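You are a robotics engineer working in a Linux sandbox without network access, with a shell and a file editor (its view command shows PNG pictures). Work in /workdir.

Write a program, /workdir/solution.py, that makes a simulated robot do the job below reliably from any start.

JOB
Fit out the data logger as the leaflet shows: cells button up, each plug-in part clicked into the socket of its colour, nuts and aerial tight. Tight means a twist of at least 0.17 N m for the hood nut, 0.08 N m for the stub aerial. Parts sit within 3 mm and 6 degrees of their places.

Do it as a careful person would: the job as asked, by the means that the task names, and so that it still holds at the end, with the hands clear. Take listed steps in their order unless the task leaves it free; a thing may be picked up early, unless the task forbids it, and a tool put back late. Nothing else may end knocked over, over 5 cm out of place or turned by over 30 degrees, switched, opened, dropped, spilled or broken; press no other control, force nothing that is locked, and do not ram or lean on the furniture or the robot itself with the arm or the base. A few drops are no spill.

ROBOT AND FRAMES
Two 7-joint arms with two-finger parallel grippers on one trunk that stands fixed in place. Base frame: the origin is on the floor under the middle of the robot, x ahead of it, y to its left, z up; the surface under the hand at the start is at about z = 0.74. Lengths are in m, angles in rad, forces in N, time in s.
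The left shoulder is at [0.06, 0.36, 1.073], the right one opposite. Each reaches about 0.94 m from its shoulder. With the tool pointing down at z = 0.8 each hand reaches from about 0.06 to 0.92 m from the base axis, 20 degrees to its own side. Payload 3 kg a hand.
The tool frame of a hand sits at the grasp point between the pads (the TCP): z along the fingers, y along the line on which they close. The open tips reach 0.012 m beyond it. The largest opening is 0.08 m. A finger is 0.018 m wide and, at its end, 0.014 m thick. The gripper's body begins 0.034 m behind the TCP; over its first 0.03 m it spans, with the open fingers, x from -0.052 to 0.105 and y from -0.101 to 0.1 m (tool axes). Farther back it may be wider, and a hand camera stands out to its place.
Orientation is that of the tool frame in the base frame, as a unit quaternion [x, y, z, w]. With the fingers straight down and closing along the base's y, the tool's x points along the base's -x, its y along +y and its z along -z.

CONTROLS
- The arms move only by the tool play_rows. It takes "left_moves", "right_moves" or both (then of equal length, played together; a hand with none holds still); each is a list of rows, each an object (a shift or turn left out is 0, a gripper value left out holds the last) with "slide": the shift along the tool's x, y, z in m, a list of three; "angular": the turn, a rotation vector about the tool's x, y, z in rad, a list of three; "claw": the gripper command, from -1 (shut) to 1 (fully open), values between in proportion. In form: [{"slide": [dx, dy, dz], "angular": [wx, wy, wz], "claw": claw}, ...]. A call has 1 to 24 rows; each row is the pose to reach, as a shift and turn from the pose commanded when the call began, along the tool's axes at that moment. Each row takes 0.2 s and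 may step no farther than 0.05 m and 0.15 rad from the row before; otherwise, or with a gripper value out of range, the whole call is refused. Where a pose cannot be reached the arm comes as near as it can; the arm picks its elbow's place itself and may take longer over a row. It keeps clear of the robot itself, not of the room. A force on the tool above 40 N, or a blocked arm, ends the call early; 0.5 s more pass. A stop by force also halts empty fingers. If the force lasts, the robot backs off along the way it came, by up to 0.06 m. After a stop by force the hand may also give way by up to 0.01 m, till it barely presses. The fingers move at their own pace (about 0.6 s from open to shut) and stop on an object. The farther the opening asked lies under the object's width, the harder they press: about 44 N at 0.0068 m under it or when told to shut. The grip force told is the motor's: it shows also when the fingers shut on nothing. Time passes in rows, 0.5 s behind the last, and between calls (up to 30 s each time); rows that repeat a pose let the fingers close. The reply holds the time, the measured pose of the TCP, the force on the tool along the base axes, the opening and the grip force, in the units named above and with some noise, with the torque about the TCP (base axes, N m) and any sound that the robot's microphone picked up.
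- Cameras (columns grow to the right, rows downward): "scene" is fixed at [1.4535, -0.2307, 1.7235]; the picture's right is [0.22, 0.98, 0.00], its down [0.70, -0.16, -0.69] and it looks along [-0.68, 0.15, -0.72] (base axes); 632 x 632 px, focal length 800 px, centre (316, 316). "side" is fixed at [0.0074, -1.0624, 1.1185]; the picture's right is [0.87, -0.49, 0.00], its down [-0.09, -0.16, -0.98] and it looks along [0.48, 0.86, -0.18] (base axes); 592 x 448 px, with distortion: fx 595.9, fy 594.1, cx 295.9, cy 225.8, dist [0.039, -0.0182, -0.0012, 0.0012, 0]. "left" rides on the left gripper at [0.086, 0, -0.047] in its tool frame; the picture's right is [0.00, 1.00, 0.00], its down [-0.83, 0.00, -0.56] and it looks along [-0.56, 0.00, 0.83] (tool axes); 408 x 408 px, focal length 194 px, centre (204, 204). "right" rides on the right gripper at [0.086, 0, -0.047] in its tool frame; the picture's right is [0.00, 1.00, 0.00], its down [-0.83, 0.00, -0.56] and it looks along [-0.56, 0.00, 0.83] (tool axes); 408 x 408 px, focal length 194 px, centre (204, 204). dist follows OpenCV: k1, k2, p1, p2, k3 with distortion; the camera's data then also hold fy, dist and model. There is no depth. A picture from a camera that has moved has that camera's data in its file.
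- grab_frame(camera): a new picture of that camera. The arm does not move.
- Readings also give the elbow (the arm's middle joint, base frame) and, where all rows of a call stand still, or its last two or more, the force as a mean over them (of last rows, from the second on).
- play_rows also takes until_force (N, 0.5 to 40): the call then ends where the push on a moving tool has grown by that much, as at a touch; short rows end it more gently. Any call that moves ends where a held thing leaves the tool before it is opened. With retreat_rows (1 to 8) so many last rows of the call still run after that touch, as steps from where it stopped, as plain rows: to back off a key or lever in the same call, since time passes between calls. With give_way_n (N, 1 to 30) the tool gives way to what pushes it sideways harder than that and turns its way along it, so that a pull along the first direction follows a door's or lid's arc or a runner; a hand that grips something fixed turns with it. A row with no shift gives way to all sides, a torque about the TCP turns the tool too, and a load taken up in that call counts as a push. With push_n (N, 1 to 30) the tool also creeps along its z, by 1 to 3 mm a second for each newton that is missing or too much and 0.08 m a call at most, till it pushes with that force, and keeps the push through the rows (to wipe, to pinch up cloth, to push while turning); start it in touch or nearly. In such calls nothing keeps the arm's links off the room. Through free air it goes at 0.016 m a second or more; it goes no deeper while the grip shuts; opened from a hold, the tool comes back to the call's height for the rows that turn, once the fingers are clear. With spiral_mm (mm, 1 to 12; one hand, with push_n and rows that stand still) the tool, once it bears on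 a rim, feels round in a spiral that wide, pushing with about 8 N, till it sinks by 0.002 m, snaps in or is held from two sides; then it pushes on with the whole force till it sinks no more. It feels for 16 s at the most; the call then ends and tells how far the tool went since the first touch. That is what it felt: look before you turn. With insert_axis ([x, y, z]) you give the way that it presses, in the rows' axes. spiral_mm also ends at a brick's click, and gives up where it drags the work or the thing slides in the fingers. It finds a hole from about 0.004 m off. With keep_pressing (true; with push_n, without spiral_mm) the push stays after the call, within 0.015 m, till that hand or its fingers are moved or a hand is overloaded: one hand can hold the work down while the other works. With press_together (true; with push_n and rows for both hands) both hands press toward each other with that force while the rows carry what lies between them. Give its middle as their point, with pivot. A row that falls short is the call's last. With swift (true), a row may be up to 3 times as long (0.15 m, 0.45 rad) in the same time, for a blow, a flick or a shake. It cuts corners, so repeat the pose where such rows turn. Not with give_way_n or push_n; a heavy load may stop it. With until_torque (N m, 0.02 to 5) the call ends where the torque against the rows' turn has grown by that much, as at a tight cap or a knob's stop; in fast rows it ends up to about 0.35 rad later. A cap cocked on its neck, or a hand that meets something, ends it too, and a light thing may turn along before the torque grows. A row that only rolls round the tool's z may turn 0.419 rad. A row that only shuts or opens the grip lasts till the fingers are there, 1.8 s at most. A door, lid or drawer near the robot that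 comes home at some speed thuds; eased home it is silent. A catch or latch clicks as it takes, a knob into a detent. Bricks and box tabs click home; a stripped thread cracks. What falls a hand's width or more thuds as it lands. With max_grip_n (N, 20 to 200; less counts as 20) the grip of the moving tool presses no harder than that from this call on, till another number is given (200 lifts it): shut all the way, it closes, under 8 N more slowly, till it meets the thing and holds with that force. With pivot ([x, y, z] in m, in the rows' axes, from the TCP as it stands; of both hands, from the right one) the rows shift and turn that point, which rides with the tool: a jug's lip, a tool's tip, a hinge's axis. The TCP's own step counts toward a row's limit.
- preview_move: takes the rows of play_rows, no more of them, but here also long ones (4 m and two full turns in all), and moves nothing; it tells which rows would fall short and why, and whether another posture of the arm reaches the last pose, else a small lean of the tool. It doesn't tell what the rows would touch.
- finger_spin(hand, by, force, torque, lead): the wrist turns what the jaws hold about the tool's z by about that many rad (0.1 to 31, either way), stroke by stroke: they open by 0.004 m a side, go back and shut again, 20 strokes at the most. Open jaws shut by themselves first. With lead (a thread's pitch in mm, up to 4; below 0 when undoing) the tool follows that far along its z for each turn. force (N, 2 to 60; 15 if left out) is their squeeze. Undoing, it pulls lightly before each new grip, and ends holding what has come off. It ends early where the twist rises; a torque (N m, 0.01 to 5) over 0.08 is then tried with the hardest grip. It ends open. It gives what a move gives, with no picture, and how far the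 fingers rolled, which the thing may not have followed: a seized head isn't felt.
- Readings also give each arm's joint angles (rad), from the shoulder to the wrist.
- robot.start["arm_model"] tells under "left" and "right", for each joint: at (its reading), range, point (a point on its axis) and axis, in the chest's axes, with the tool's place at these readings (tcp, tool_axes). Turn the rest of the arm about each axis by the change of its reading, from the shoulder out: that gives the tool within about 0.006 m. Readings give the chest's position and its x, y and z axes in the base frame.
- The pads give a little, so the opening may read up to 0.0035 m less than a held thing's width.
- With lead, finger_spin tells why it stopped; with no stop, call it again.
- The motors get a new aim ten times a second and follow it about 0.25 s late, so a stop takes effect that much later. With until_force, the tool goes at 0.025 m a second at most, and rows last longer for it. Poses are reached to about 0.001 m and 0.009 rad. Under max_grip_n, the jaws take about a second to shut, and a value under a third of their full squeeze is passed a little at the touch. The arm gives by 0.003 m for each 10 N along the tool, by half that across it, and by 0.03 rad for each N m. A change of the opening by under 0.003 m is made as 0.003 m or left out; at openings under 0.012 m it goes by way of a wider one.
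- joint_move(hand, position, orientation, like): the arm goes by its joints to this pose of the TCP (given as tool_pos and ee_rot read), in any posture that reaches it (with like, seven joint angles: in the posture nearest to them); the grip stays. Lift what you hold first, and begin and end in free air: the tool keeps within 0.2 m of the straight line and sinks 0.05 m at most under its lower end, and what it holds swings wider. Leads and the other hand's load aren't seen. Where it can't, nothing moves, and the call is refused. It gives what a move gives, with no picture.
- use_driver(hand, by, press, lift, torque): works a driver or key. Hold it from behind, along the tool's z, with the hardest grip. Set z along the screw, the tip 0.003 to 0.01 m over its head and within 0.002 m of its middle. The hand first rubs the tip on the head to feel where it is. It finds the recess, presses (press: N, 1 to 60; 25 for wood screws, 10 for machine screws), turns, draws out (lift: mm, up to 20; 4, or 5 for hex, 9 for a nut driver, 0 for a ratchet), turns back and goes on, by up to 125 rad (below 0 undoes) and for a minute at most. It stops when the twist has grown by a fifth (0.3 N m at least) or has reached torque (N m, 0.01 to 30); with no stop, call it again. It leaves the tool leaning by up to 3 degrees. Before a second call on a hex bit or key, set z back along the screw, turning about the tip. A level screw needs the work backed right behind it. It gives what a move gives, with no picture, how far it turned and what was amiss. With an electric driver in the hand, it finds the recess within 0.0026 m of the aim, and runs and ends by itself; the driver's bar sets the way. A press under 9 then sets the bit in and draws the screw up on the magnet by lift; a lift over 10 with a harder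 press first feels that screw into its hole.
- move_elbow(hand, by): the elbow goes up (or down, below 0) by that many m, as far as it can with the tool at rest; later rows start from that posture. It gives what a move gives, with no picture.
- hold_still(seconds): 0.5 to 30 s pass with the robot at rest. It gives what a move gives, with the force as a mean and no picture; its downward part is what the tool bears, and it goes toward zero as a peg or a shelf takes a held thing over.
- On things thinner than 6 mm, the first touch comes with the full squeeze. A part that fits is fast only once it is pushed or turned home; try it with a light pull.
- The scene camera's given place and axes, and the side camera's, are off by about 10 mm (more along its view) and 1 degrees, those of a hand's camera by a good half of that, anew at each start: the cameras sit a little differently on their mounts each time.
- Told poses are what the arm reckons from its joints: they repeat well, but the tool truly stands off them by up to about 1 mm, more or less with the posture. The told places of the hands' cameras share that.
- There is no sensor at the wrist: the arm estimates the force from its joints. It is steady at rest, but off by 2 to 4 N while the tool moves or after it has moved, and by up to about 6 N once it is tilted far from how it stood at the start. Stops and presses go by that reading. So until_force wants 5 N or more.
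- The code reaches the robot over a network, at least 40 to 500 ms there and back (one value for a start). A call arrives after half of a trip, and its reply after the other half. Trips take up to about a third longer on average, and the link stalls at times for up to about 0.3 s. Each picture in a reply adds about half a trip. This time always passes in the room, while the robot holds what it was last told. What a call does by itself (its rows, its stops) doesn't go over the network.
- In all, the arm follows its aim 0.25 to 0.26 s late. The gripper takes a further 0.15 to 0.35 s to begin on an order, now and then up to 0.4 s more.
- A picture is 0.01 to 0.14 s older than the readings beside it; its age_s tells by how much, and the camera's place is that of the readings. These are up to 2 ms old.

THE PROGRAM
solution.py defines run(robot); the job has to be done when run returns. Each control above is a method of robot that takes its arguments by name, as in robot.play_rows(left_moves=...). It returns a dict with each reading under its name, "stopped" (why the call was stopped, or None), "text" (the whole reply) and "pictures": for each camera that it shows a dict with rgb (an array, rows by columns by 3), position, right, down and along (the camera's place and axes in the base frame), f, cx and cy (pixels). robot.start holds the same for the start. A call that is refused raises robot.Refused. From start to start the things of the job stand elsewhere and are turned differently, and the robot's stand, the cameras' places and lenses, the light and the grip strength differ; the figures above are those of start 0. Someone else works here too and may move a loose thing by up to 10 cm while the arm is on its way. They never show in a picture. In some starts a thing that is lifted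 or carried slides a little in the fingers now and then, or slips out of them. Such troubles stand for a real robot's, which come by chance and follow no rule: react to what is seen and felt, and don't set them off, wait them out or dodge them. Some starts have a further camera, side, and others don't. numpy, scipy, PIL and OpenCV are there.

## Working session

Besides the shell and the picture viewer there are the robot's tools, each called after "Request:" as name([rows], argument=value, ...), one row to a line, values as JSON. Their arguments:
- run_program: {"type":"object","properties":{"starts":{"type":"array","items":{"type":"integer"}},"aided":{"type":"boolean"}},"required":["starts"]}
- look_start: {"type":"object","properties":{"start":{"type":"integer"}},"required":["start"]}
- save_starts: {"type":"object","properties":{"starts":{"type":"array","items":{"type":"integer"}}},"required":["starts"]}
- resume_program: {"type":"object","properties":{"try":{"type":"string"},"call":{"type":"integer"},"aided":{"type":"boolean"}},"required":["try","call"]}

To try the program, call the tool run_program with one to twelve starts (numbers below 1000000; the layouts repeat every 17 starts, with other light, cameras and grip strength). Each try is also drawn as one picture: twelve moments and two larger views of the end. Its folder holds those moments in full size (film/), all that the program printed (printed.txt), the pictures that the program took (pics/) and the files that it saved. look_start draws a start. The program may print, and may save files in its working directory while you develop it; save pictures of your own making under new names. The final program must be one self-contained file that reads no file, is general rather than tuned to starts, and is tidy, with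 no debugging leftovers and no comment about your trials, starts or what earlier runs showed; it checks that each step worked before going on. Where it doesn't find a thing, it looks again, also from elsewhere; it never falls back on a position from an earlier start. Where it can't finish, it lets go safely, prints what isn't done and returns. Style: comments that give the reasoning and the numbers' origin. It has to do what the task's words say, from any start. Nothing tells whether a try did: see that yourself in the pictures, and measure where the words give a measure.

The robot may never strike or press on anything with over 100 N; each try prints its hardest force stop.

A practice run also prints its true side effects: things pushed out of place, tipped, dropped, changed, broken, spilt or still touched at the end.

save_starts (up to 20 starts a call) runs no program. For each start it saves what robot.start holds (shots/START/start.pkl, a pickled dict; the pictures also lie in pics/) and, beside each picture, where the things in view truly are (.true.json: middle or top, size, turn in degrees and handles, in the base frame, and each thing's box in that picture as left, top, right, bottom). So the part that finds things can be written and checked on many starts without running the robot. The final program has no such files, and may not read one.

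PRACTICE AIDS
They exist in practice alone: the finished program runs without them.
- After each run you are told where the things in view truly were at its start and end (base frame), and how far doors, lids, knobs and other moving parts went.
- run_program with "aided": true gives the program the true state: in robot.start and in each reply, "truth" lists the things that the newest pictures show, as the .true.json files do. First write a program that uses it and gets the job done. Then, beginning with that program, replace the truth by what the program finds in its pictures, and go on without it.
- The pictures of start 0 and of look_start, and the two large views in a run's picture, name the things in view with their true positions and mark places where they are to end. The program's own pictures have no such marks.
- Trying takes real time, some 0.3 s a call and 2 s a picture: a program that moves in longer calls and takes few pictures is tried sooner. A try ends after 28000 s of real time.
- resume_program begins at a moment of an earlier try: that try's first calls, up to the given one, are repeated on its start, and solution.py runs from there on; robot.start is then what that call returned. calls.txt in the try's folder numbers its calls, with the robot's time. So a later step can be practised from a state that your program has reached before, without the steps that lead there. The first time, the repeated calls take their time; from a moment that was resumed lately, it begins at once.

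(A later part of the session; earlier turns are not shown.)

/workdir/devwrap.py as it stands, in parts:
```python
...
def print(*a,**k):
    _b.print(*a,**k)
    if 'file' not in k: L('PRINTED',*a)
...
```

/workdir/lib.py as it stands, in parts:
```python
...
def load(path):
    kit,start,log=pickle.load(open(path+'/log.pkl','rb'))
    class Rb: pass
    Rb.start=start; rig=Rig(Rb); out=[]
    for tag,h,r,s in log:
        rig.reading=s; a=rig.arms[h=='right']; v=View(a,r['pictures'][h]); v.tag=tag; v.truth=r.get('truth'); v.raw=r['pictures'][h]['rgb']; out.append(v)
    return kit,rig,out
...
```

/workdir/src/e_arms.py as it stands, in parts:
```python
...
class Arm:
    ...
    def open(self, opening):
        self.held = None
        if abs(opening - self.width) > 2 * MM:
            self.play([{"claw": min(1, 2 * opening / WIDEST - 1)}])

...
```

View /workdir/runs/022_start109/film.png

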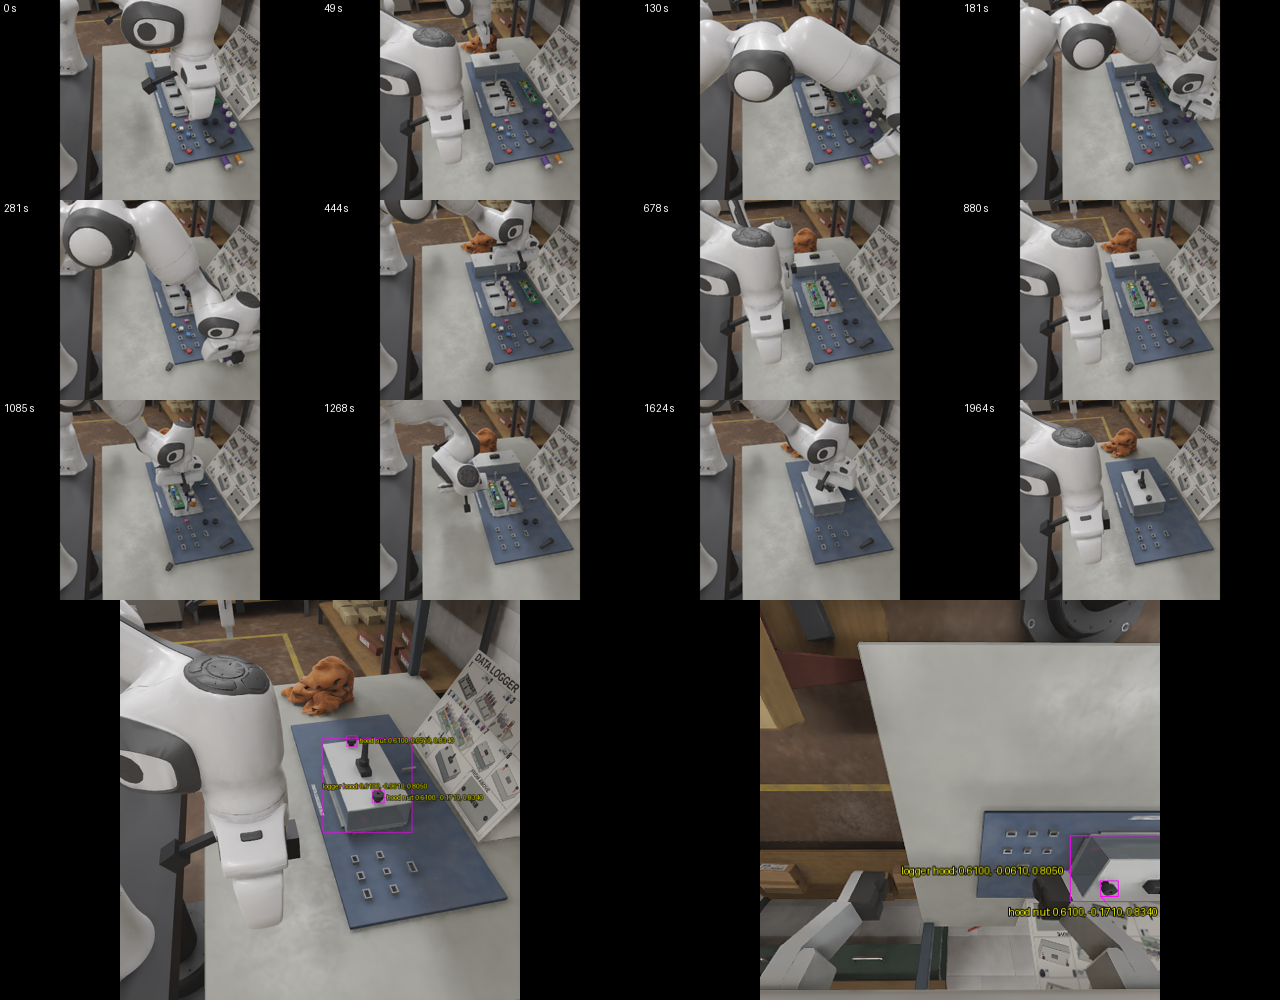

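```bash
cd /workdir && cat > t41.py <<'EOF'
import cv2,glob,sys,numpy as np
ims=[]
for d in sorted(glob.glob('runs/%s_start*'%sys.argv[1])):
    f=glob.glob(d+'/film/11_*.png')[0]
    im=cv2.imread(f)[:,120:520]
    im=cv2.resize(im[60:360,100:400],(450,450),interpolation=cv2.INTER_CUBIC)
    cv2.putText(im,d[-8:],(5,20),0,0.6,(0,255,255),2)
    ims.append(im)
while len(ims)%4: ims.append(ims[0]*0)
cv2.imwrite('v/a.png',np.vstack([np.hstack(ims[i:i+4]) for i in range(0,len(ims),4)]))
EOF
python t41.py 022
```

```text
(no output)
```

View /workdir/v/a.png

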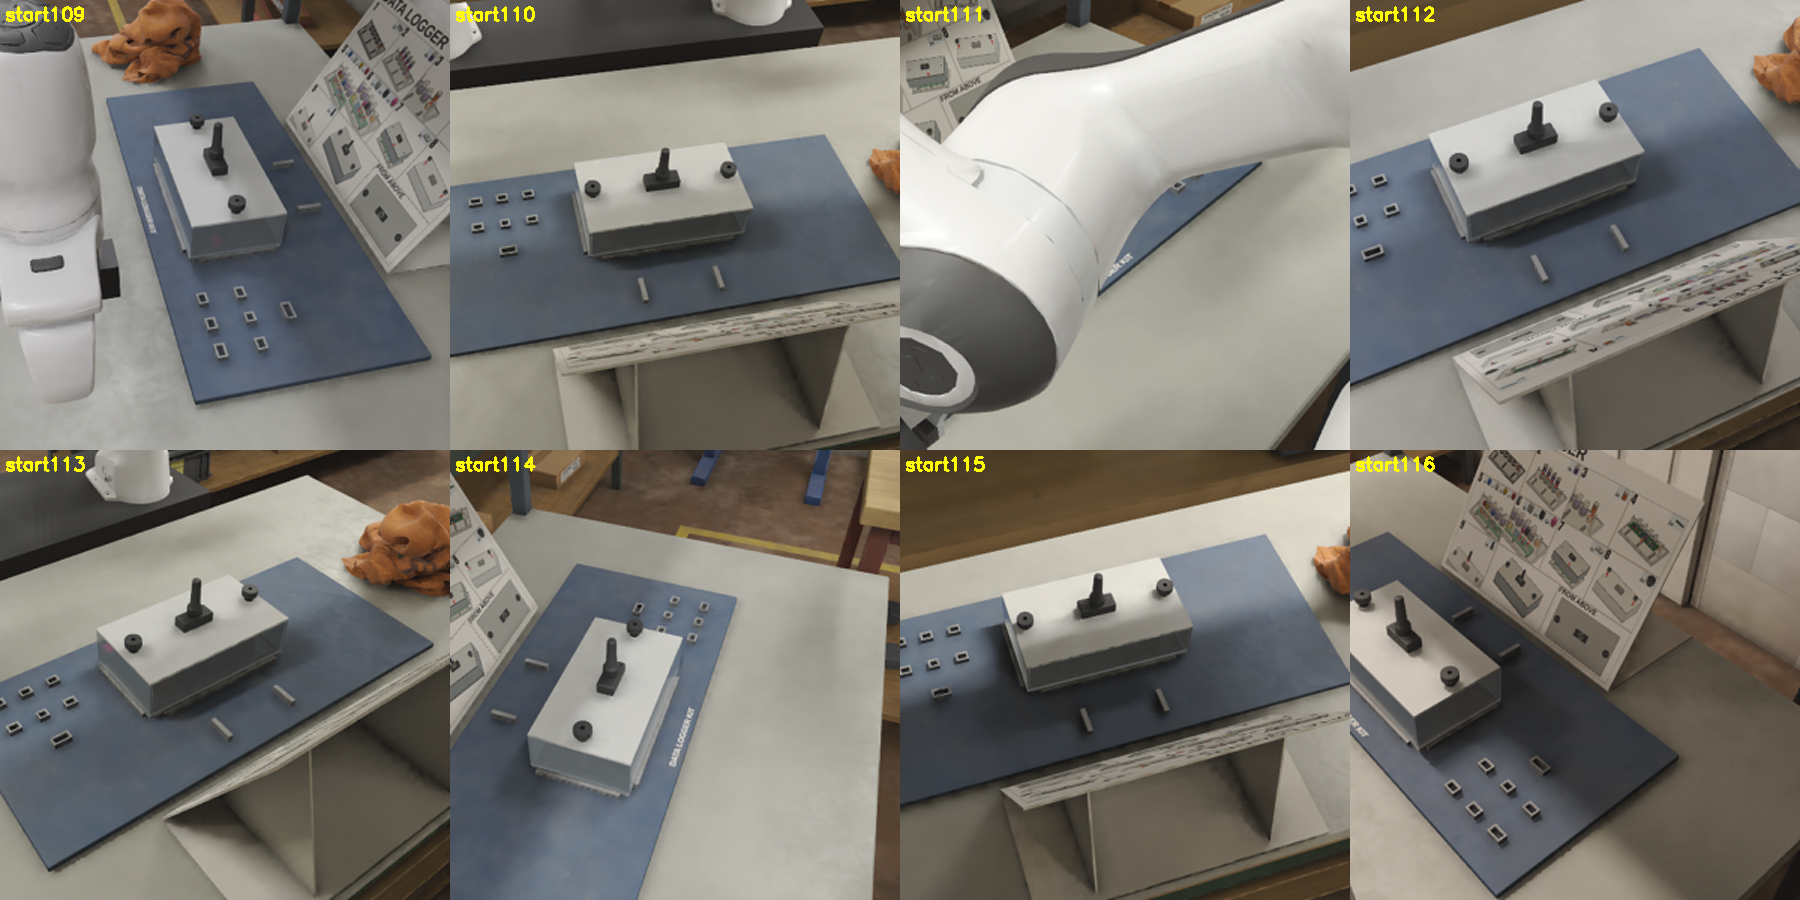

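```bash
cd /workdir && ls runs/022_start111/pics | tail -6; tail -12 runs/022_start111/calls.txt | cut -c1-260; python - <<'EOF'
import cv2,glob,numpy as np
fs=sorted(glob.glob('/workdir/runs/022_start111/pics/*.png'))[-3:]
ims=[cv2.resize(cv2.imread(f),(600,600),interpolation=cv2.INTER_CUBIC)[::-1,::-1] for f in fs]
cv2.imwrite('/workdir/v/a.png',np.hstack(ims))
EOF
```

```text
866_left.json
866_left.png
877_left.json
877_left.png
888_left.json
888_left.png
813 1631.5 s grab_frame
814 1632.9 s play_rows
815 1635.5 s play_rows
816 1706.5 s finger_spin
817 1710.4 s play_rows
818 1722.3 s finger_spin
819 1723.4 s play_rows
820 1724.3 s play_rows
821 1725.5 s hold_still
822 1725.7 s grab_frame
823 1727.7 s play_rows
824 1730.4 s joint_move
```

View /workdir/v/a.png

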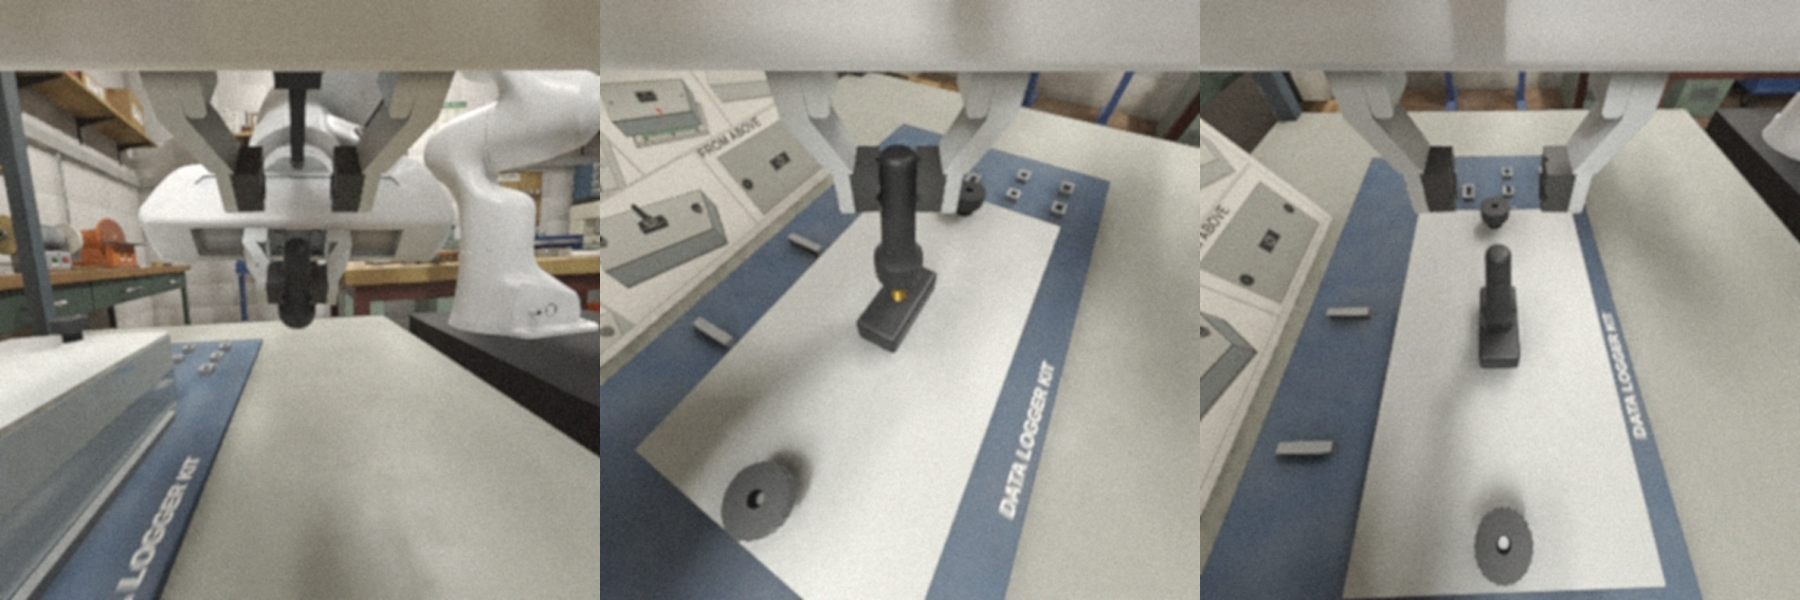

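```bash
cd /workdir
md5sum solution.py
```

```text
a9eab3166a7799e80d06c271511696af  solution.py
```

Request:
run_program(starts=[117,118,119,120,121,122,123,124])

```text
start 117: the program ran to its end; ended at 2106 s after 1075 calls; force stops 0; side effects: none; picture: runs/023_start117/film.png
truly, at the start (base frame, m): lithium cell middle [0.803, -0.053, 0.775], turned -162.0 degrees; lithium cell middle [0.815, -0.13, 0.775], turned -90.0 degrees; lithium cell middle [0.897, -0.201, 0.753], turned 78.0 degrees; lithium cell middle [0.741, -0.289, 0.765], turned 90.0 degrees; desiccant canister middle [0.688, -0.196, 0.768], turned -118.0 degrees; circuit board middle [0.807, 0.09, 0.768], turned -90.0 degrees; logger hood middle [0.695, 0.355, 0.797], turned 0.0 degrees; terminal plug middle [0.506, -0.335, 0.746], turned -171.0 degrees; terminal plug middle [0.599, -0.181, 0.756], turned 5.0 degrees; terminal plug middle [0.569, -0.17, 0.756], turned 3.0 degrees; terminal plug middle [0.465, -0.082, 0.746], turned -16.0 degrees; blade fuse middle [0.393, -0.096, 0.746], turned -3.0 degrees; memory module middle [0.615, -0.216, 0.756], turned -86.0 degrees; radio module middle [0.681, -0.276, 0.754], turned -27.0 degrees; hood nut middle [0.755, -0.085, 0.76], turned -90.0 degrees; hood nut middle [0.742, -0.165, 0.76], turned 90.0 degrees
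truly, at the end (base frame, m): lithium cell middle [0.696, 0.09, 0.784], turned 14.0 degrees; lithium cell middle [0.696, 0.131, 0.784], turned -163.0 degrees; lithium cell middle [0.697, 0.05, 0.784], turned -100.0 degrees; lithium cell middle [0.696, 0.17, 0.784], turned 48.0 degrees; desiccant canister middle [0.696, 0.01, 0.776], turned -96.0 degrees; circuit board middle [0.628, 0.089, 0.776], turned -90.0 degrees; logger hood middle [0.66, 0.09, 0.805], turned -90.0 degrees; terminal plug middle [0.622, 0.161, 0.786], turned 90.0 degrees; terminal plug middle [0.622, 0.138, 0.786], turned 90.0 degrees; terminal plug middle [0.622, 0.116, 0.786], turned 90.0 degrees; terminal plug middle [0.622, 0.093, 0.786], turned 90.0 degrees; blade fuse middle [0.622, 0.07, 0.785], turned 90.0 degrees; memory module middle [0.622, 0.047, 0.79], turned 90.0 degrees; radio module middle [0.622, 0.019, 0.791], turned 89.0 degrees; hood nut middle [0.66, -0.021, 0.834], turned -154.0 degrees; hood nut middle [0.659, 0.201, 0.834], turned 41.0 degrees
yellow plug: the fingers closed on nothing
radio module: the radio module has slid too far to be handed over

start 118: the program ran to its end; ended at 1807 s after 855 calls; force stops 0; side effects: none; picture: runs/023_start118/film.png
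truly, at the start (base frame, m): lithium cell middle [0.718, 0.129, 0.775], turned -87.0 degrees; lithium cell middle [0.648, -0.18, 0.775], turned 121.0 degrees; lithium cell middle [0.832, -0.256, 0.765], turned 166.0 degrees; lithium cell middle [0.784, -0.387, 0.765], turned 86.0 degrees; desiccant canister middle [0.726, -0.254, 0.768], turned 135.0 degrees; circuit board middle [0.757, -0.01, 0.768], turned -90.0 degrees; logger hood middle [0.645, 0.255, 0.797], turned 0.0 degrees; terminal plug middle [0.608, -0.357, 0.756], turned -141.0 degrees; terminal plug middle [0.489, -0.187, 0.756], turned -36.0 degrees; terminal plug middle [0.519, -0.238, 0.756], turned 60.0 degrees; terminal plug middle [0.417, -0.179, 0.746], turned 81.0 degrees; blade fuse middle [0.487, -0.23, 0.756], turned 115.0 degrees; memory module middle [0.536, -0.344, 0.756], turned -22.0 degrees; radio module middle [0.675, -0.227, 0.756], turned -75.0 degrees; hood nut middle [0.705, -0.185, 0.76], turned -90.0 degrees; hood nut middle [0.647, -0.331, 0.76], turned 33.0 degrees
truly, at the end (base frame, m): lithium cell middle [0.647, 0.07, 0.784], turned -92.0 degrees; lithium cell middle [0.647, -0.01, 0.784], turned 106.0 degrees; lithium cell middle [0.646, -0.051, 0.784], turned 145.0 degrees; lithium cell middle [0.647, 0.03, 0.784], turned 121.0 degrees; desiccant canister middle [0.645, -0.091, 0.776], turned 166.0 degrees; circuit board middle [0.578, -0.011, 0.776], turned -90.0 degrees; logger hood middle [0.61, -0.01, 0.805], turned -90.0 degrees; terminal plug middle [0.572, 0.061, 0.786], turned 89.0 degrees; terminal plug middle [0.572, 0.038, 0.786], turned 90.0 degrees; terminal plug middle [0.572, 0.015, 0.786], turned 90.0 degrees; terminal plug middle [0.572,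 -0.008, 0.786], turned 90.0 degrees; blade fuse middle [0.572, -0.03, 0.785], turned 90.0 degrees; memory module middle [0.572, -0.053, 0.789], turned 90.0 degrees; radio module middle [0.572, -0.08, 0.792], turned 89.0 degrees; hood nut middle [0.61, -0.121, 0.834], turned 132.0 degrees; hood nut middle [0.61, 0.101, 0.834], turned 38.0 degrees

start 119: the program ran to its end; ended at 1943 s after 984 calls; force stops 0; side effects: none; picture: runs/023_start119/film.png
truly, at the start (base frame, m): lithium cell middle [0.758, -0.058, 0.775], turned -147.0 degrees; lithium cell middle [0.636, -0.075, 0.775], turned 53.0 degrees; lithium cell middle [0.842, -0.219, 0.753], turned -106.0 degrees; lithium cell middle [0.82, -0.239, 0.765], turned 60.0 degrees; desiccant canister middle [0.718, -0.266, 0.768], turned 144.0 degrees; circuit board middle [0.757, 0.09, 0.768], turned -90.0 degrees; logger hood middle [0.645, 0.355, 0.797], turned 0.0 degrees; terminal plug middle [0.504, -0.233, 0.756], turned -149.0 degrees; terminal plug middle [0.563, -0.091, 0.756], turned 73.0 degrees; terminal plug middle [0.472, -0.103, 0.749], turned 100.0 degrees; terminal plug middle [0.518, -0.137, 0.756], turned 14.0 degrees; blade fuse middle [0.422, -0.151, 0.746], turned 101.0 degrees; memory module middle [0.589, -0.264, 0.756], turned -16.0 degrees; radio module middle [0.642, -0.252, 0.756], turned 122.0 degrees; hood nut middle [0.628, -0.123, 0.76], turned -1.0 degrees; hood nut middle [0.66, -0.165, 0.76], turned 41.0 degrees
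truly, at the end (base frame, m): lithium cell middle [0.646, 0.13, 0.784], turned -128.0 degrees; lithium cell middle [0.646, 0.17, 0.784], turned 64.0 degrees; lithium cell middle [0.646, 0.05, 0.784], turned -134.0 degrees; lithium cell middle [0.646, 0.089, 0.784], turned 81.0 degrees; desiccant canister middle [0.646, 0.009, 0.776], turned 159.0 degrees; circuit board middle [0.578, 0.09, 0.776], turned -90.0 degrees; logger hood middle [0.61, 0.089, 0.805], turned -90.0 degrees; terminal plug middle [0.572, 0.162, 0.786], turned 90.0 degrees; terminal plug middle [0.572, 0.139, 0.786], turned 90.0 degrees; terminal plug middle [0.572, 0.116, 0.786], turned 90.0 degrees; terminal plug middle [0.572, 0.094, 0.786], turned 90.0 degrees; blade fuse middle [0.572, 0.071, 0.784], turned 91.0 degrees; memory module middle [0.572, 0.048, 0.79], turned 90.0 degrees; radio module middle [0.572, 0.021, 0.792], turned 90.0 degrees; hood nut middle [0.61, 0.201, 0.834], turned -38.0 degrees; hood nut middle [0.61, -0.021, 0.834], turned -103.0 degrees
blue plug: the blue plug seems to have moved

start 120: the program ran to its end; ended at 2158 s after 956 calls; force stops 0; side effects: none; picture: runs/023_start120/film.png
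truly, at the start (base frame, m): lithium cell middle [0.702, 0.25, 0.775], turned -5.0 degrees; lithium cell middle [0.783, -0.042, 0.775], turned -134.0 degrees; lithium cell middle [0.848, -0.168, 0.765], turned -34.0 degrees; lithium cell middle [0.677, -0.286, 0.765], turned -130.0 degrees; desiccant canister middle [0.681, -0.144, 0.768], turned 91.0 degrees; circuit board middle [0.757, 0.09, 0.768], turned -90.0 degrees; logger hood middle [0.645, 0.355, 0.797], turned 0.0 degrees; terminal plug middle [0.594, -0.318, 0.746], turned 123.0 degrees; terminal plug middle [0.515, -0.083, 0.756], turned 109.0 degrees; terminal plug middle [0.551, -0.149, 0.756], turned 15.0 degrees; terminal plug middle [0.472, -0.099, 0.746], turned -26.0 degrees; blade fuse middle [0.465, -0.142, 0.746], turned 17.0 degrees; memory module middle [0.497, -0.288, 0.746], turned -57.0 degrees; radio module middle [0.671, -0.093, 0.756], turned -72.0 degrees; hood nut middle [0.734, -0.09, 0.76], turned -63.0 degrees; hood nut middle [0.643, -0.232, 0.76], turned 148.0 degrees
truly, at the end (base frame, m): lithium cell middle [0.646, 0.169, 0.784], turned 38.0 degrees; lithium cell middle [0.646, 0.089, 0.784], turned -115.0 degrees; lithium cell middle [0.646, 0.049, 0.784], turned 154.0 degrees; lithium cell middle [0.646, 0.129, 0.784], turned -96.0 degrees; desiccant canister middle [0.646, 0.009, 0.776], turned 114.0 degrees; circuit board middle [0.577, 0.089, 0.776], turned -90.0 degrees; logger hood middle [0.609, 0.089, 0.805], turned -90.0 degrees; terminal plug middle [0.571, 0.161, 0.786], turned 90.0 degrees; terminal plug middle [0.571, 0.138, 0.786], turned 90.0 degrees; terminal plug middle [0.571, 0.115, 0.786], turned 90.0 degrees; terminal plug middle [0.571,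 0.092, 0.786], turned 89.0 degrees; blade fuse middle [0.571, 0.07, 0.785], turned 90.0 degrees; memory module middle [0.571, 0.047, 0.79], turned 90.0 degrees; radio module middle [0.571, 0.019, 0.791], turned 90.0 degrees; hood nut middle [0.609, -0.022, 0.834], turned -31.0 degrees; hood nut middle [0.609, 0.2, 0.834], turned 139.0 degrees
cell 3: the cell seems to have moved

start 121: the program ran to its end; ended at 2108 s after 1020 calls; force stops 0; side effects: none; picture: runs/023_start121/film.png
truly, at the start (base frame, m): lithium cell middle [0.815, -0.075, 0.775], turned -90.0 degrees; lithium cell middle [0.815, -0.13, 0.775], turned -90.0 degrees; lithium cell middle [0.886, -0.162, 0.765], turned -160.0 degrees; lithium cell middle [0.875, -0.283, 0.765], turned 30.0 degrees; desiccant canister middle [0.734, -0.143, 0.768], turned 155.0 degrees; circuit board middle [0.807, 0.09, 0.768], turned -90.0 degrees; logger hood middle [0.7, 0.327, 0.797], turned 5.0 degrees; terminal plug middle [0.598, -0.336, 0.746], turned -6.0 degrees; terminal plug middle [0.549, -0.173, 0.756], turned 153.0 degrees; terminal plug middle [0.634, -0.086, 0.756], turned -113.0 degrees; terminal plug middle [0.587, -0.088, 0.756], turned -180.0 degrees; blade fuse middle [0.462, -0.196, 0.746], turned -179.0 degrees; memory module middle [0.519, -0.238, 0.746], turned -39.0 degrees; radio module middle [0.692, -0.118, 0.756], turned -13.0 degrees; hood nut middle [0.78, -0.252, 0.76], turned -18.0 degrees; hood nut middle [0.697, -0.215, 0.76], turned -158.0 degrees
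truly, at the end (base frame, m): lithium cell middle [0.696, 0.129, 0.784], turned 84.0 degrees; lithium cell middle [0.696, 0.17, 0.784], turned -156.0 degrees; lithium cell middle [0.696, 0.05, 0.784], turned 11.0 degrees; lithium cell middle [0.697, 0.089, 0.784], turned -135.0 degrees; desiccant canister middle [0.695, 0.01, 0.776], turned 179.0 degrees; circuit board middle [0.628, 0.089, 0.776], turned -90.0 degrees; logger hood middle [0.66, 0.09, 0.805], turned -90.0 degrees; terminal plug middle [0.622, 0.161, 0.786], turned 90.0 degrees; terminal plug middle [0.622, 0.137, 0.786], turned 90.0 degrees; terminal plug middle [0.622, 0.114, 0.786], turned 90.0 degrees; terminal plug middle [0.622, 0.092, 0.786], turned 91.0 degrees; blade fuse middle [0.622, 0.07, 0.785], turned 90.0 degrees; memory module middle [0.622, 0.046, 0.79], turned 90.0 degrees; radio module middle [0.622, 0.019, 0.791], turned 90.0 degrees; hood nut middle [0.659, 0.201, 0.834], turned -80.0 degrees; hood nut middle [0.66, -0.021, 0.834], turned 174.0 degrees

start 122: the program ran to its end; ended at 1755 s after 879 calls; force stops 0; side effects: none; picture: runs/023_start122/film.png
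truly, at the start (base frame, m): lithium cell middle [0.786, -0.158, 0.775], turned -178.0 degrees; lithium cell middle [0.639, -0.179, 0.775], turned -116.0 degrees; lithium cell middle [0.859, -0.288, 0.765], turned -99.0 degrees; lithium cell middle [0.791, -0.362, 0.775], turned 86.0 degrees; desiccant canister middle [0.673, -0.35, 0.768], turned 107.0 degrees; circuit board middle [0.757, -0.01, 0.768], turned -90.0 degrees; logger hood middle [0.645, 0.255, 0.797], turned 0.0 degrees; terminal plug middle [0.499, -0.357, 0.756], turned -2.0 degrees; terminal plug middle [0.548, -0.181, 0.756], turned -134.0 degrees; terminal plug middle [0.414, -0.215, 0.746], turned -107.0 degrees; terminal plug middle [0.488, -0.208, 0.756], turned -144.0 degrees; blade fuse middle [0.412, -0.289, 0.746], turned -21.0 degrees; memory module middle [0.62, -0.365, 0.756], turned -125.0 degrees; radio module middle [0.717, -0.355, 0.756], turned 102.0 degrees; hood nut middle [0.667, -0.223, 0.76], turned 78.0 degrees; hood nut middle [0.65, -0.295, 0.76], turned -84.0 degrees
truly, at the end (base frame, m): lithium cell middle [0.646, 0.031, 0.784], turned -138.0 degrees; lithium cell middle [0.646, -0.009, 0.784], turned -102.0 degrees; lithium cell middle [0.646, -0.05, 0.784], turned 118.0 degrees; lithium cell middle [0.646, 0.07, 0.784], turned 160.0 degrees; desiccant canister middle [0.645, -0.09, 0.776], turned 139.0 degrees; circuit board middle [0.578, -0.009, 0.776], turned -90.0 degrees; logger hood middle [0.61, -0.01, 0.805], turned -90.0 degrees; terminal plug middle [0.571, 0.062, 0.786], turned 90.0 degrees; terminal plug middle [0.571, 0.04, 0.786], turned 90.0 degrees; terminal plug middle [0.572, 0.016, 0.786], turned 90.0 degrees; terminal plug middle [0.572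, -0.007, 0.786], turned 91.0 degrees; blade fuse middle [0.572, -0.028, 0.784], turned 90.0 degrees; memory module middle [0.572, -0.052, 0.789], turned 90.0 degrees; radio module middle [0.572, -0.08, 0.792], turned 90.0 degrees; hood nut middle [0.609, 0.101, 0.834], turned 58.0 degrees; hood nut middle [0.61, -0.121, 0.834], turned -157.0 degrees
cell 3: the cell has left the fingers

start 123: the program ran to its end; ended at 1880 s after 943 calls; force stops 0; side effects: none; picture: runs/023_start123/film.png
truly, at the start (base frame, m): lithium cell middle [0.785, -0.135, 0.775], turned -104.0 degrees; lithium cell middle [0.632, -0.074, 0.775], turned 67.0 degrees; lithium cell middle [0.765, -0.185, 0.775], turned -90.0 degrees; lithium cell middle [0.802, -0.261, 0.775], turned -88.0 degrees; desiccant canister middle [0.679, -0.196, 0.768], turned -114.0 degrees; circuit board middle [0.757, 0.09, 0.768], turned -90.0 degrees; logger hood middle [0.705, 0.398, 0.796], turned -2.0 degrees; terminal plug middle [0.504, -0.221, 0.756], turned -12.0 degrees; terminal plug middle [0.558, -0.129, 0.756], turned 100.0 degrees; terminal plug middle [0.59, -0.12, 0.763], turned -90.0 degrees; terminal plug middle [0.468, -0.114, 0.746], turned -48.0 degrees; blade fuse middle [0.543, -0.089, 0.756], turned -179.0 degrees; memory module middle [0.568, -0.294, 0.746], turned 143.0 degrees; radio module middle [0.697, -0.152, 0.756], turned -63.0 degrees; hood nut middle [0.692, -0.102, 0.76], turned -137.0 degrees; hood nut middle [0.72, -0.227, 0.76], turned -179.0 degrees
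truly, at the end (base frame, m): lithium cell middle [0.646, 0.129, 0.784], turned -87.0 degrees; lithium cell middle [0.645, 0.169, 0.784], turned 88.0 degrees; lithium cell middle [0.646, 0.089, 0.784], turned -61.0 degrees; lithium cell middle [0.646, 0.049, 0.784], turned -54.0 degrees; desiccant canister middle [0.646, 0.009, 0.776], turned -81.0 degrees; circuit board middle [0.578, 0.09, 0.776], turned -90.0 degrees; logger hood middle [0.609, 0.089, 0.805], turned -90.0 degrees; terminal plug middle [0.572, 0.162, 0.786], turned 90.0 degrees; terminal plug middle [0.572, 0.138, 0.786], turned 90.0 degrees; terminal plug middle [0.572, 0.116, 0.786], turned -91.0 degrees; terminal plug middle [0.572, 0.093, 0.786], turned 90.0 degrees; blade fuse middle [0.572, 0.071, 0.784], turned 90.0 degrees; memory module middle [0.572, 0.048, 0.789], turned 90.0 degrees; radio module middle [0.572, 0.019, 0.791], turned 90.0 degrees; hood nut middle [0.609, 0.2, 0.834], turned 11.0 degrees; hood nut middle [0.609, -0.022, 0.834], turned -159.0 degrees
circuit board: the circuit board has left the fingers

start 124: the program ran to its end; ended at 1900 s after 953 calls; force stops 0; side effects: none; picture: runs/023_start124/film.png
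truly, at the start (base frame, m): lithium cell middle [0.783, -0.039, 0.775], turned -149.0 degrees; lithium cell middle [0.765, -0.13, 0.775], turned -90.0 degrees; lithium cell middle [0.855, -0.188, 0.765], turned 63.0 degrees; lithium cell middle [0.747, -0.206, 0.775], turned 76.0 degrees; desiccant canister middle [0.705, -0.24, 0.768], turned -90.0 degrees; circuit board middle [0.757, 0.09, 0.768], turned -90.0 degrees; logger hood middle [0.661, 0.358, 0.797], turned -6.0 degrees; terminal plug middle [0.647, -0.286, 0.746], turned -78.0 degrees; terminal plug middle [0.506, -0.182, 0.756], turned -139.0 degrees; terminal plug middle [0.579, -0.182, 0.756], turned 85.0 degrees; terminal plug middle [0.466, -0.112, 0.746], turned -7.0 degrees; blade fuse middle [0.563, -0.102, 0.756], turned -45.0 degrees; memory module middle [0.389, -0.252, 0.746], turned 168.0 degrees; radio module middle [0.71, -0.101, 0.756], turned 106.0 degrees; hood nut middle [0.64, -0.206, 0.76], turned 147.0 degrees; hood nut middle [0.643, -0.118, 0.76], turned 0.0 degrees
truly, at the end (base frame, m): lithium cell middle [0.646, 0.09, 0.784], turned 17.0 degrees; lithium cell middle [0.646, 0.169, 0.784], turned -46.0 degrees; lithium cell middle [0.646, 0.05, 0.784], turned -71.0 degrees; lithium cell middle [0.646, 0.129, 0.784], turned 124.0 degrees; desiccant canister middle [0.646, 0.009, 0.776], turned -81.0 degrees; circuit board middle [0.578, 0.09, 0.776], turned -90.0 degrees; logger hood middle [0.609, 0.09, 0.805], turned -90.0 degrees; terminal plug middle [0.572, 0.161, 0.786], turned 90.0 degrees; terminal plug middle [0.572, 0.139, 0.786], turned 90.0 degrees; terminal plug middle [0.572, 0.116, 0.786], turned 90.0 degrees; terminal plug middle [0.572, 0.093,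 0.786], turned 90.0 degrees; blade fuse middle [0.572, 0.071, 0.785], turned 90.0 degrees; memory module middle [0.572, 0.047, 0.79], turned 90.0 degrees; radio module middle [0.572, 0.019, 0.791], turned 90.0 degrees; hood nut middle [0.609, 0.2, 0.834], turned 151.0 degrees; hood nut middle [0.61, -0.022, 0.834], turned -27.0 degrees
```

```bash
cd /workdir; grep -n -i "half turn\|either way\|symmetr\|way round\|keyed" solution.py
```

```text
712:        """The hand's yaw, counted the way round that the last joint can go."""
1604:        # The board keeps its way round. A lying part is best taken again with its head to the front left.
```

```bash
cd /workdir && python t41.py 023
```

```text
(no output)
```

View /workdir/v/a.png

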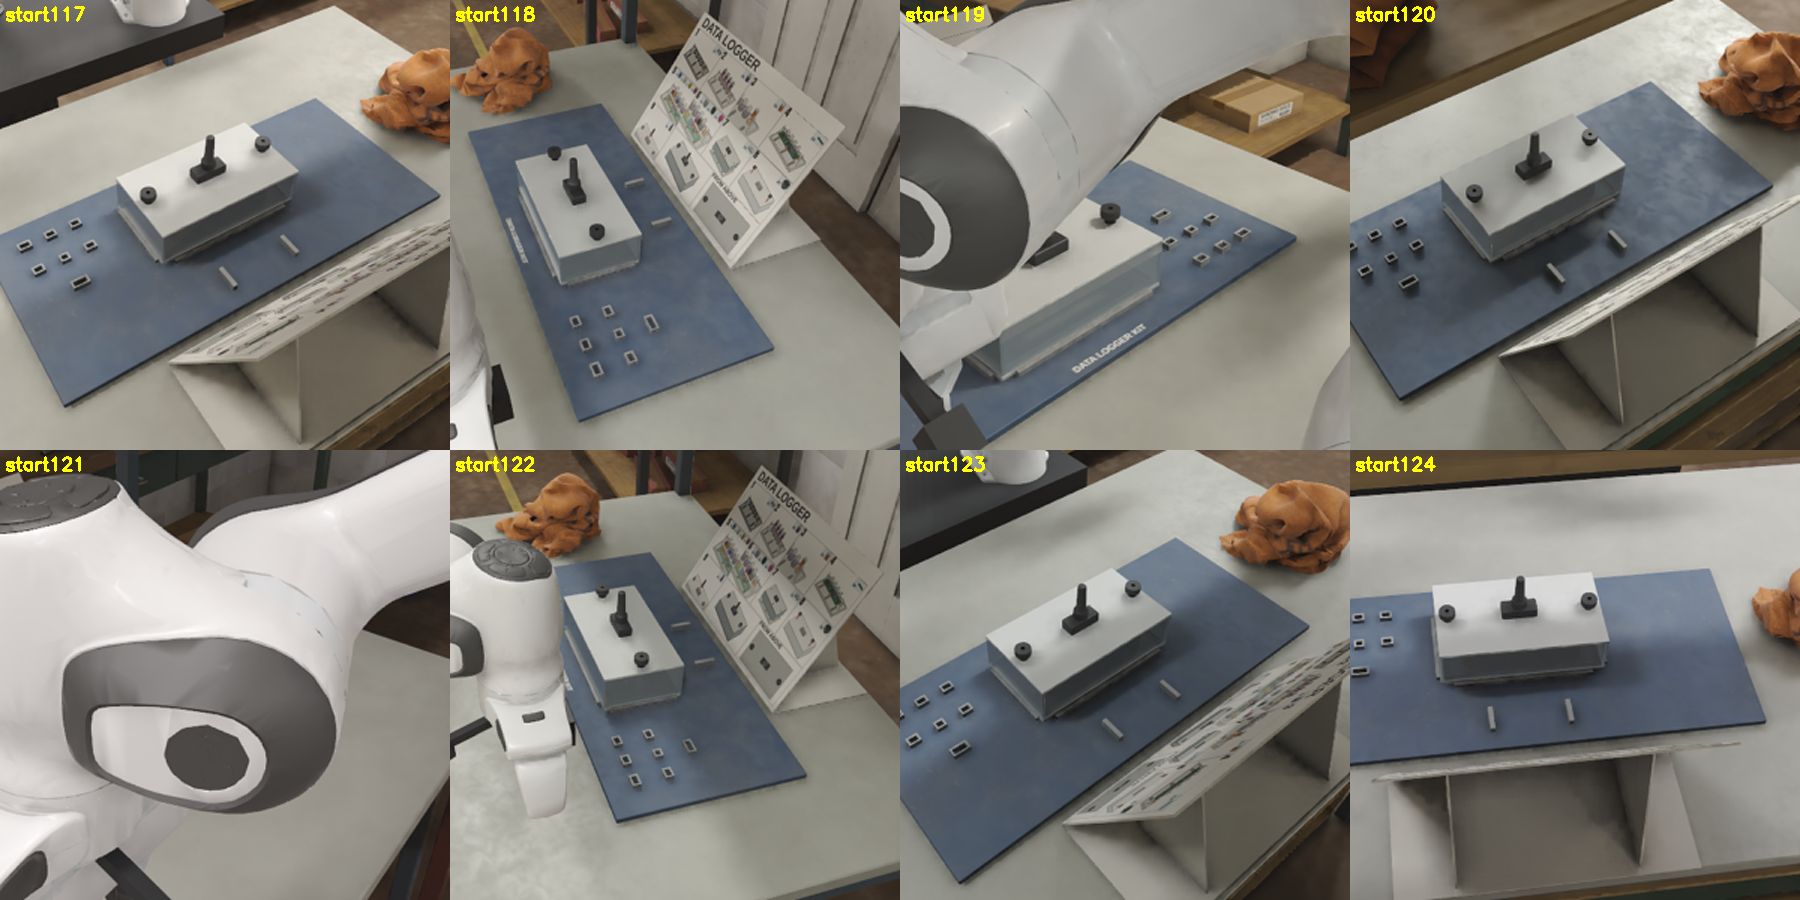

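```bash
cd /workdir && python - <<'EOF'
import cv2,glob,numpy as np
ims=[]
for n in (119,121):
    f=sorted(glob.glob(f'/workdir/runs/023_start{n}/pics/*.png'),key=lambda s:int(s.split('/')[-1].split('_')[0]))[-1]
    im=cv2.resize(cv2.imread(f),(700,700),interpolation=cv2.INTER_CUBIC)[::-1,::-1].copy()
    cv2.putText(im,str(n),(5,20),0,0.6,(0,255,255),2); ims.append(im)
cv2.imwrite('/workdir/v/b.png',np.hstack(ims))
EOF
cat t40.py; ls shots/0 shots/0/pics 2>/dev/null | head -30; python - <<'EOF'
import json,glob
for f in sorted(glob.glob('/workdir/shots/4/pics/*scene*.true.json'))[:1]:
    d=json.load(open(f))
    d=d if isinstance(d,list) else d.get('things',d)
    for t in d:
        if 'plug' in t['name'] or 'fuse' in t['name'] or 'module' in t['name']: print(t)
EOF
```

```text
# crops of a place in the pictures of a final-build run: t40.py RUN_startN "(x,y,z)" radius [max eye distance]
from lib import *
import json
p='runs/'+sys.argv[1]; P=np.array(eval(sys.argv[2]))/1000; R=float(sys.argv[3]); D=float(sys.argv[4]) if len(sys.argv)>4 else 0.19
lo,hi=(int(a) for a in sys.argv[5:7]) if len(sys.argv)>6 else (0,10**5)
ims=[];tags=[]
for f in sorted(glob.glob(p+'/pics/*_[lr]*.json'),key=lambda f:int(f.split('/')[-1].split('_')[0])):
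    d=json.load(open(f)); n=f.split('/')[-1][:-5]
    if not lo<=int(n.split('_')[0])<=hi: continue
    l=carry(inverse(told_pose(d)),P)
    if l[2]<0.03 or np.linalg.norm(l)>D: continue
    c=l[:2]/l[2]*d['f']+(d['cx'],d['cy'])
    if abs(c-204).max()>190: continue
    r=int(R*d['f']/l[2]); im=cv2.imread(f[:-5]+'.png')
    ims.append(cv2.resize(cv2.getRectSubPix(im,(2*r,2*r),tuple(c)),(300,300),interpolation=cv2.INTER_CUBIC)[::-1,::-1]); tags.append(n)
print(tags); ims,tags=ims[-24:],tags[-24:]
tile(ims,6,260,tags=tags)
shots/0:
pics
start.pkl

shots/0/pics:
000_left.json
000_left.png
000_left.true.json
000_right.json
000_right.png
000_right.true.json
000_scene.json
000_scene.png
000_scene.true.json
000_side.json
000_side.png
000_side.true.json
{'name': 'terminal plug', 'centre': [0.504, -0.221, 0.756], 'size': [0.016, 0.012, 0.025], 'yaw': -12.0, 'tilt': 90, 'foot_top_z': [0.75, 0.762], 'box': [150, 333, 166, 344]}
{'name': 'terminal plug', 'centre': [0.558, -0.129, 0.756], 'size': [0.016, 0.012, 0.025], 'yaw': 100.0, 'tilt': 90, 'foot_top_z': [0.75, 0.762], 'box': [200, 354, 210, 368]}
{'name': 'terminal plug', 'centre': [0.59, -0.12, 0.763], 'size': [0.016, 0.012, 0.025], 'yaw': -90.0, 'tilt': 0, 'foot_top_z': [0.751, 0.776], 'box': [201, 364, 212, 375]}
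{'name': 'terminal plug', 'centre': [0.468, -0.114, 0.746], 'size': [0.016, 0.012, 0.025], 'yaw': -48.0, 'tilt': 90, 'foot_top_z': [0.74, 0.752], 'box': [212, 322, 225, 335]}
{'name': 'blade fuse', 'centre': [0.543, -0.089, 0.756], 'size': [0.013, 0.012, 0.022], 'yaw': -179.0, 'tilt': 90, 'foot_top_z': [0.75, 0.762], 'box': [221, 350, 234, 359]}
{'name': 'memory module', 'centre': [0.568, -0.294, 0.746], 'size': [0.019, 0.012, 0.032], 'yaw': 143.0, 'tilt': 90, 'foot_top_z': [0.74, 0.752], 'box': [103, 360, 123, 376]}
{'name': 'radio module', 'centre': [0.697, -0.152, 0.756], 'size': [0.025, 0.012, 0.036], 'yaw': -63.0, 'tilt': 90, 'foot_top_z': [0.75, 0.762], 'box': [170, 409, 190, 431]}
```

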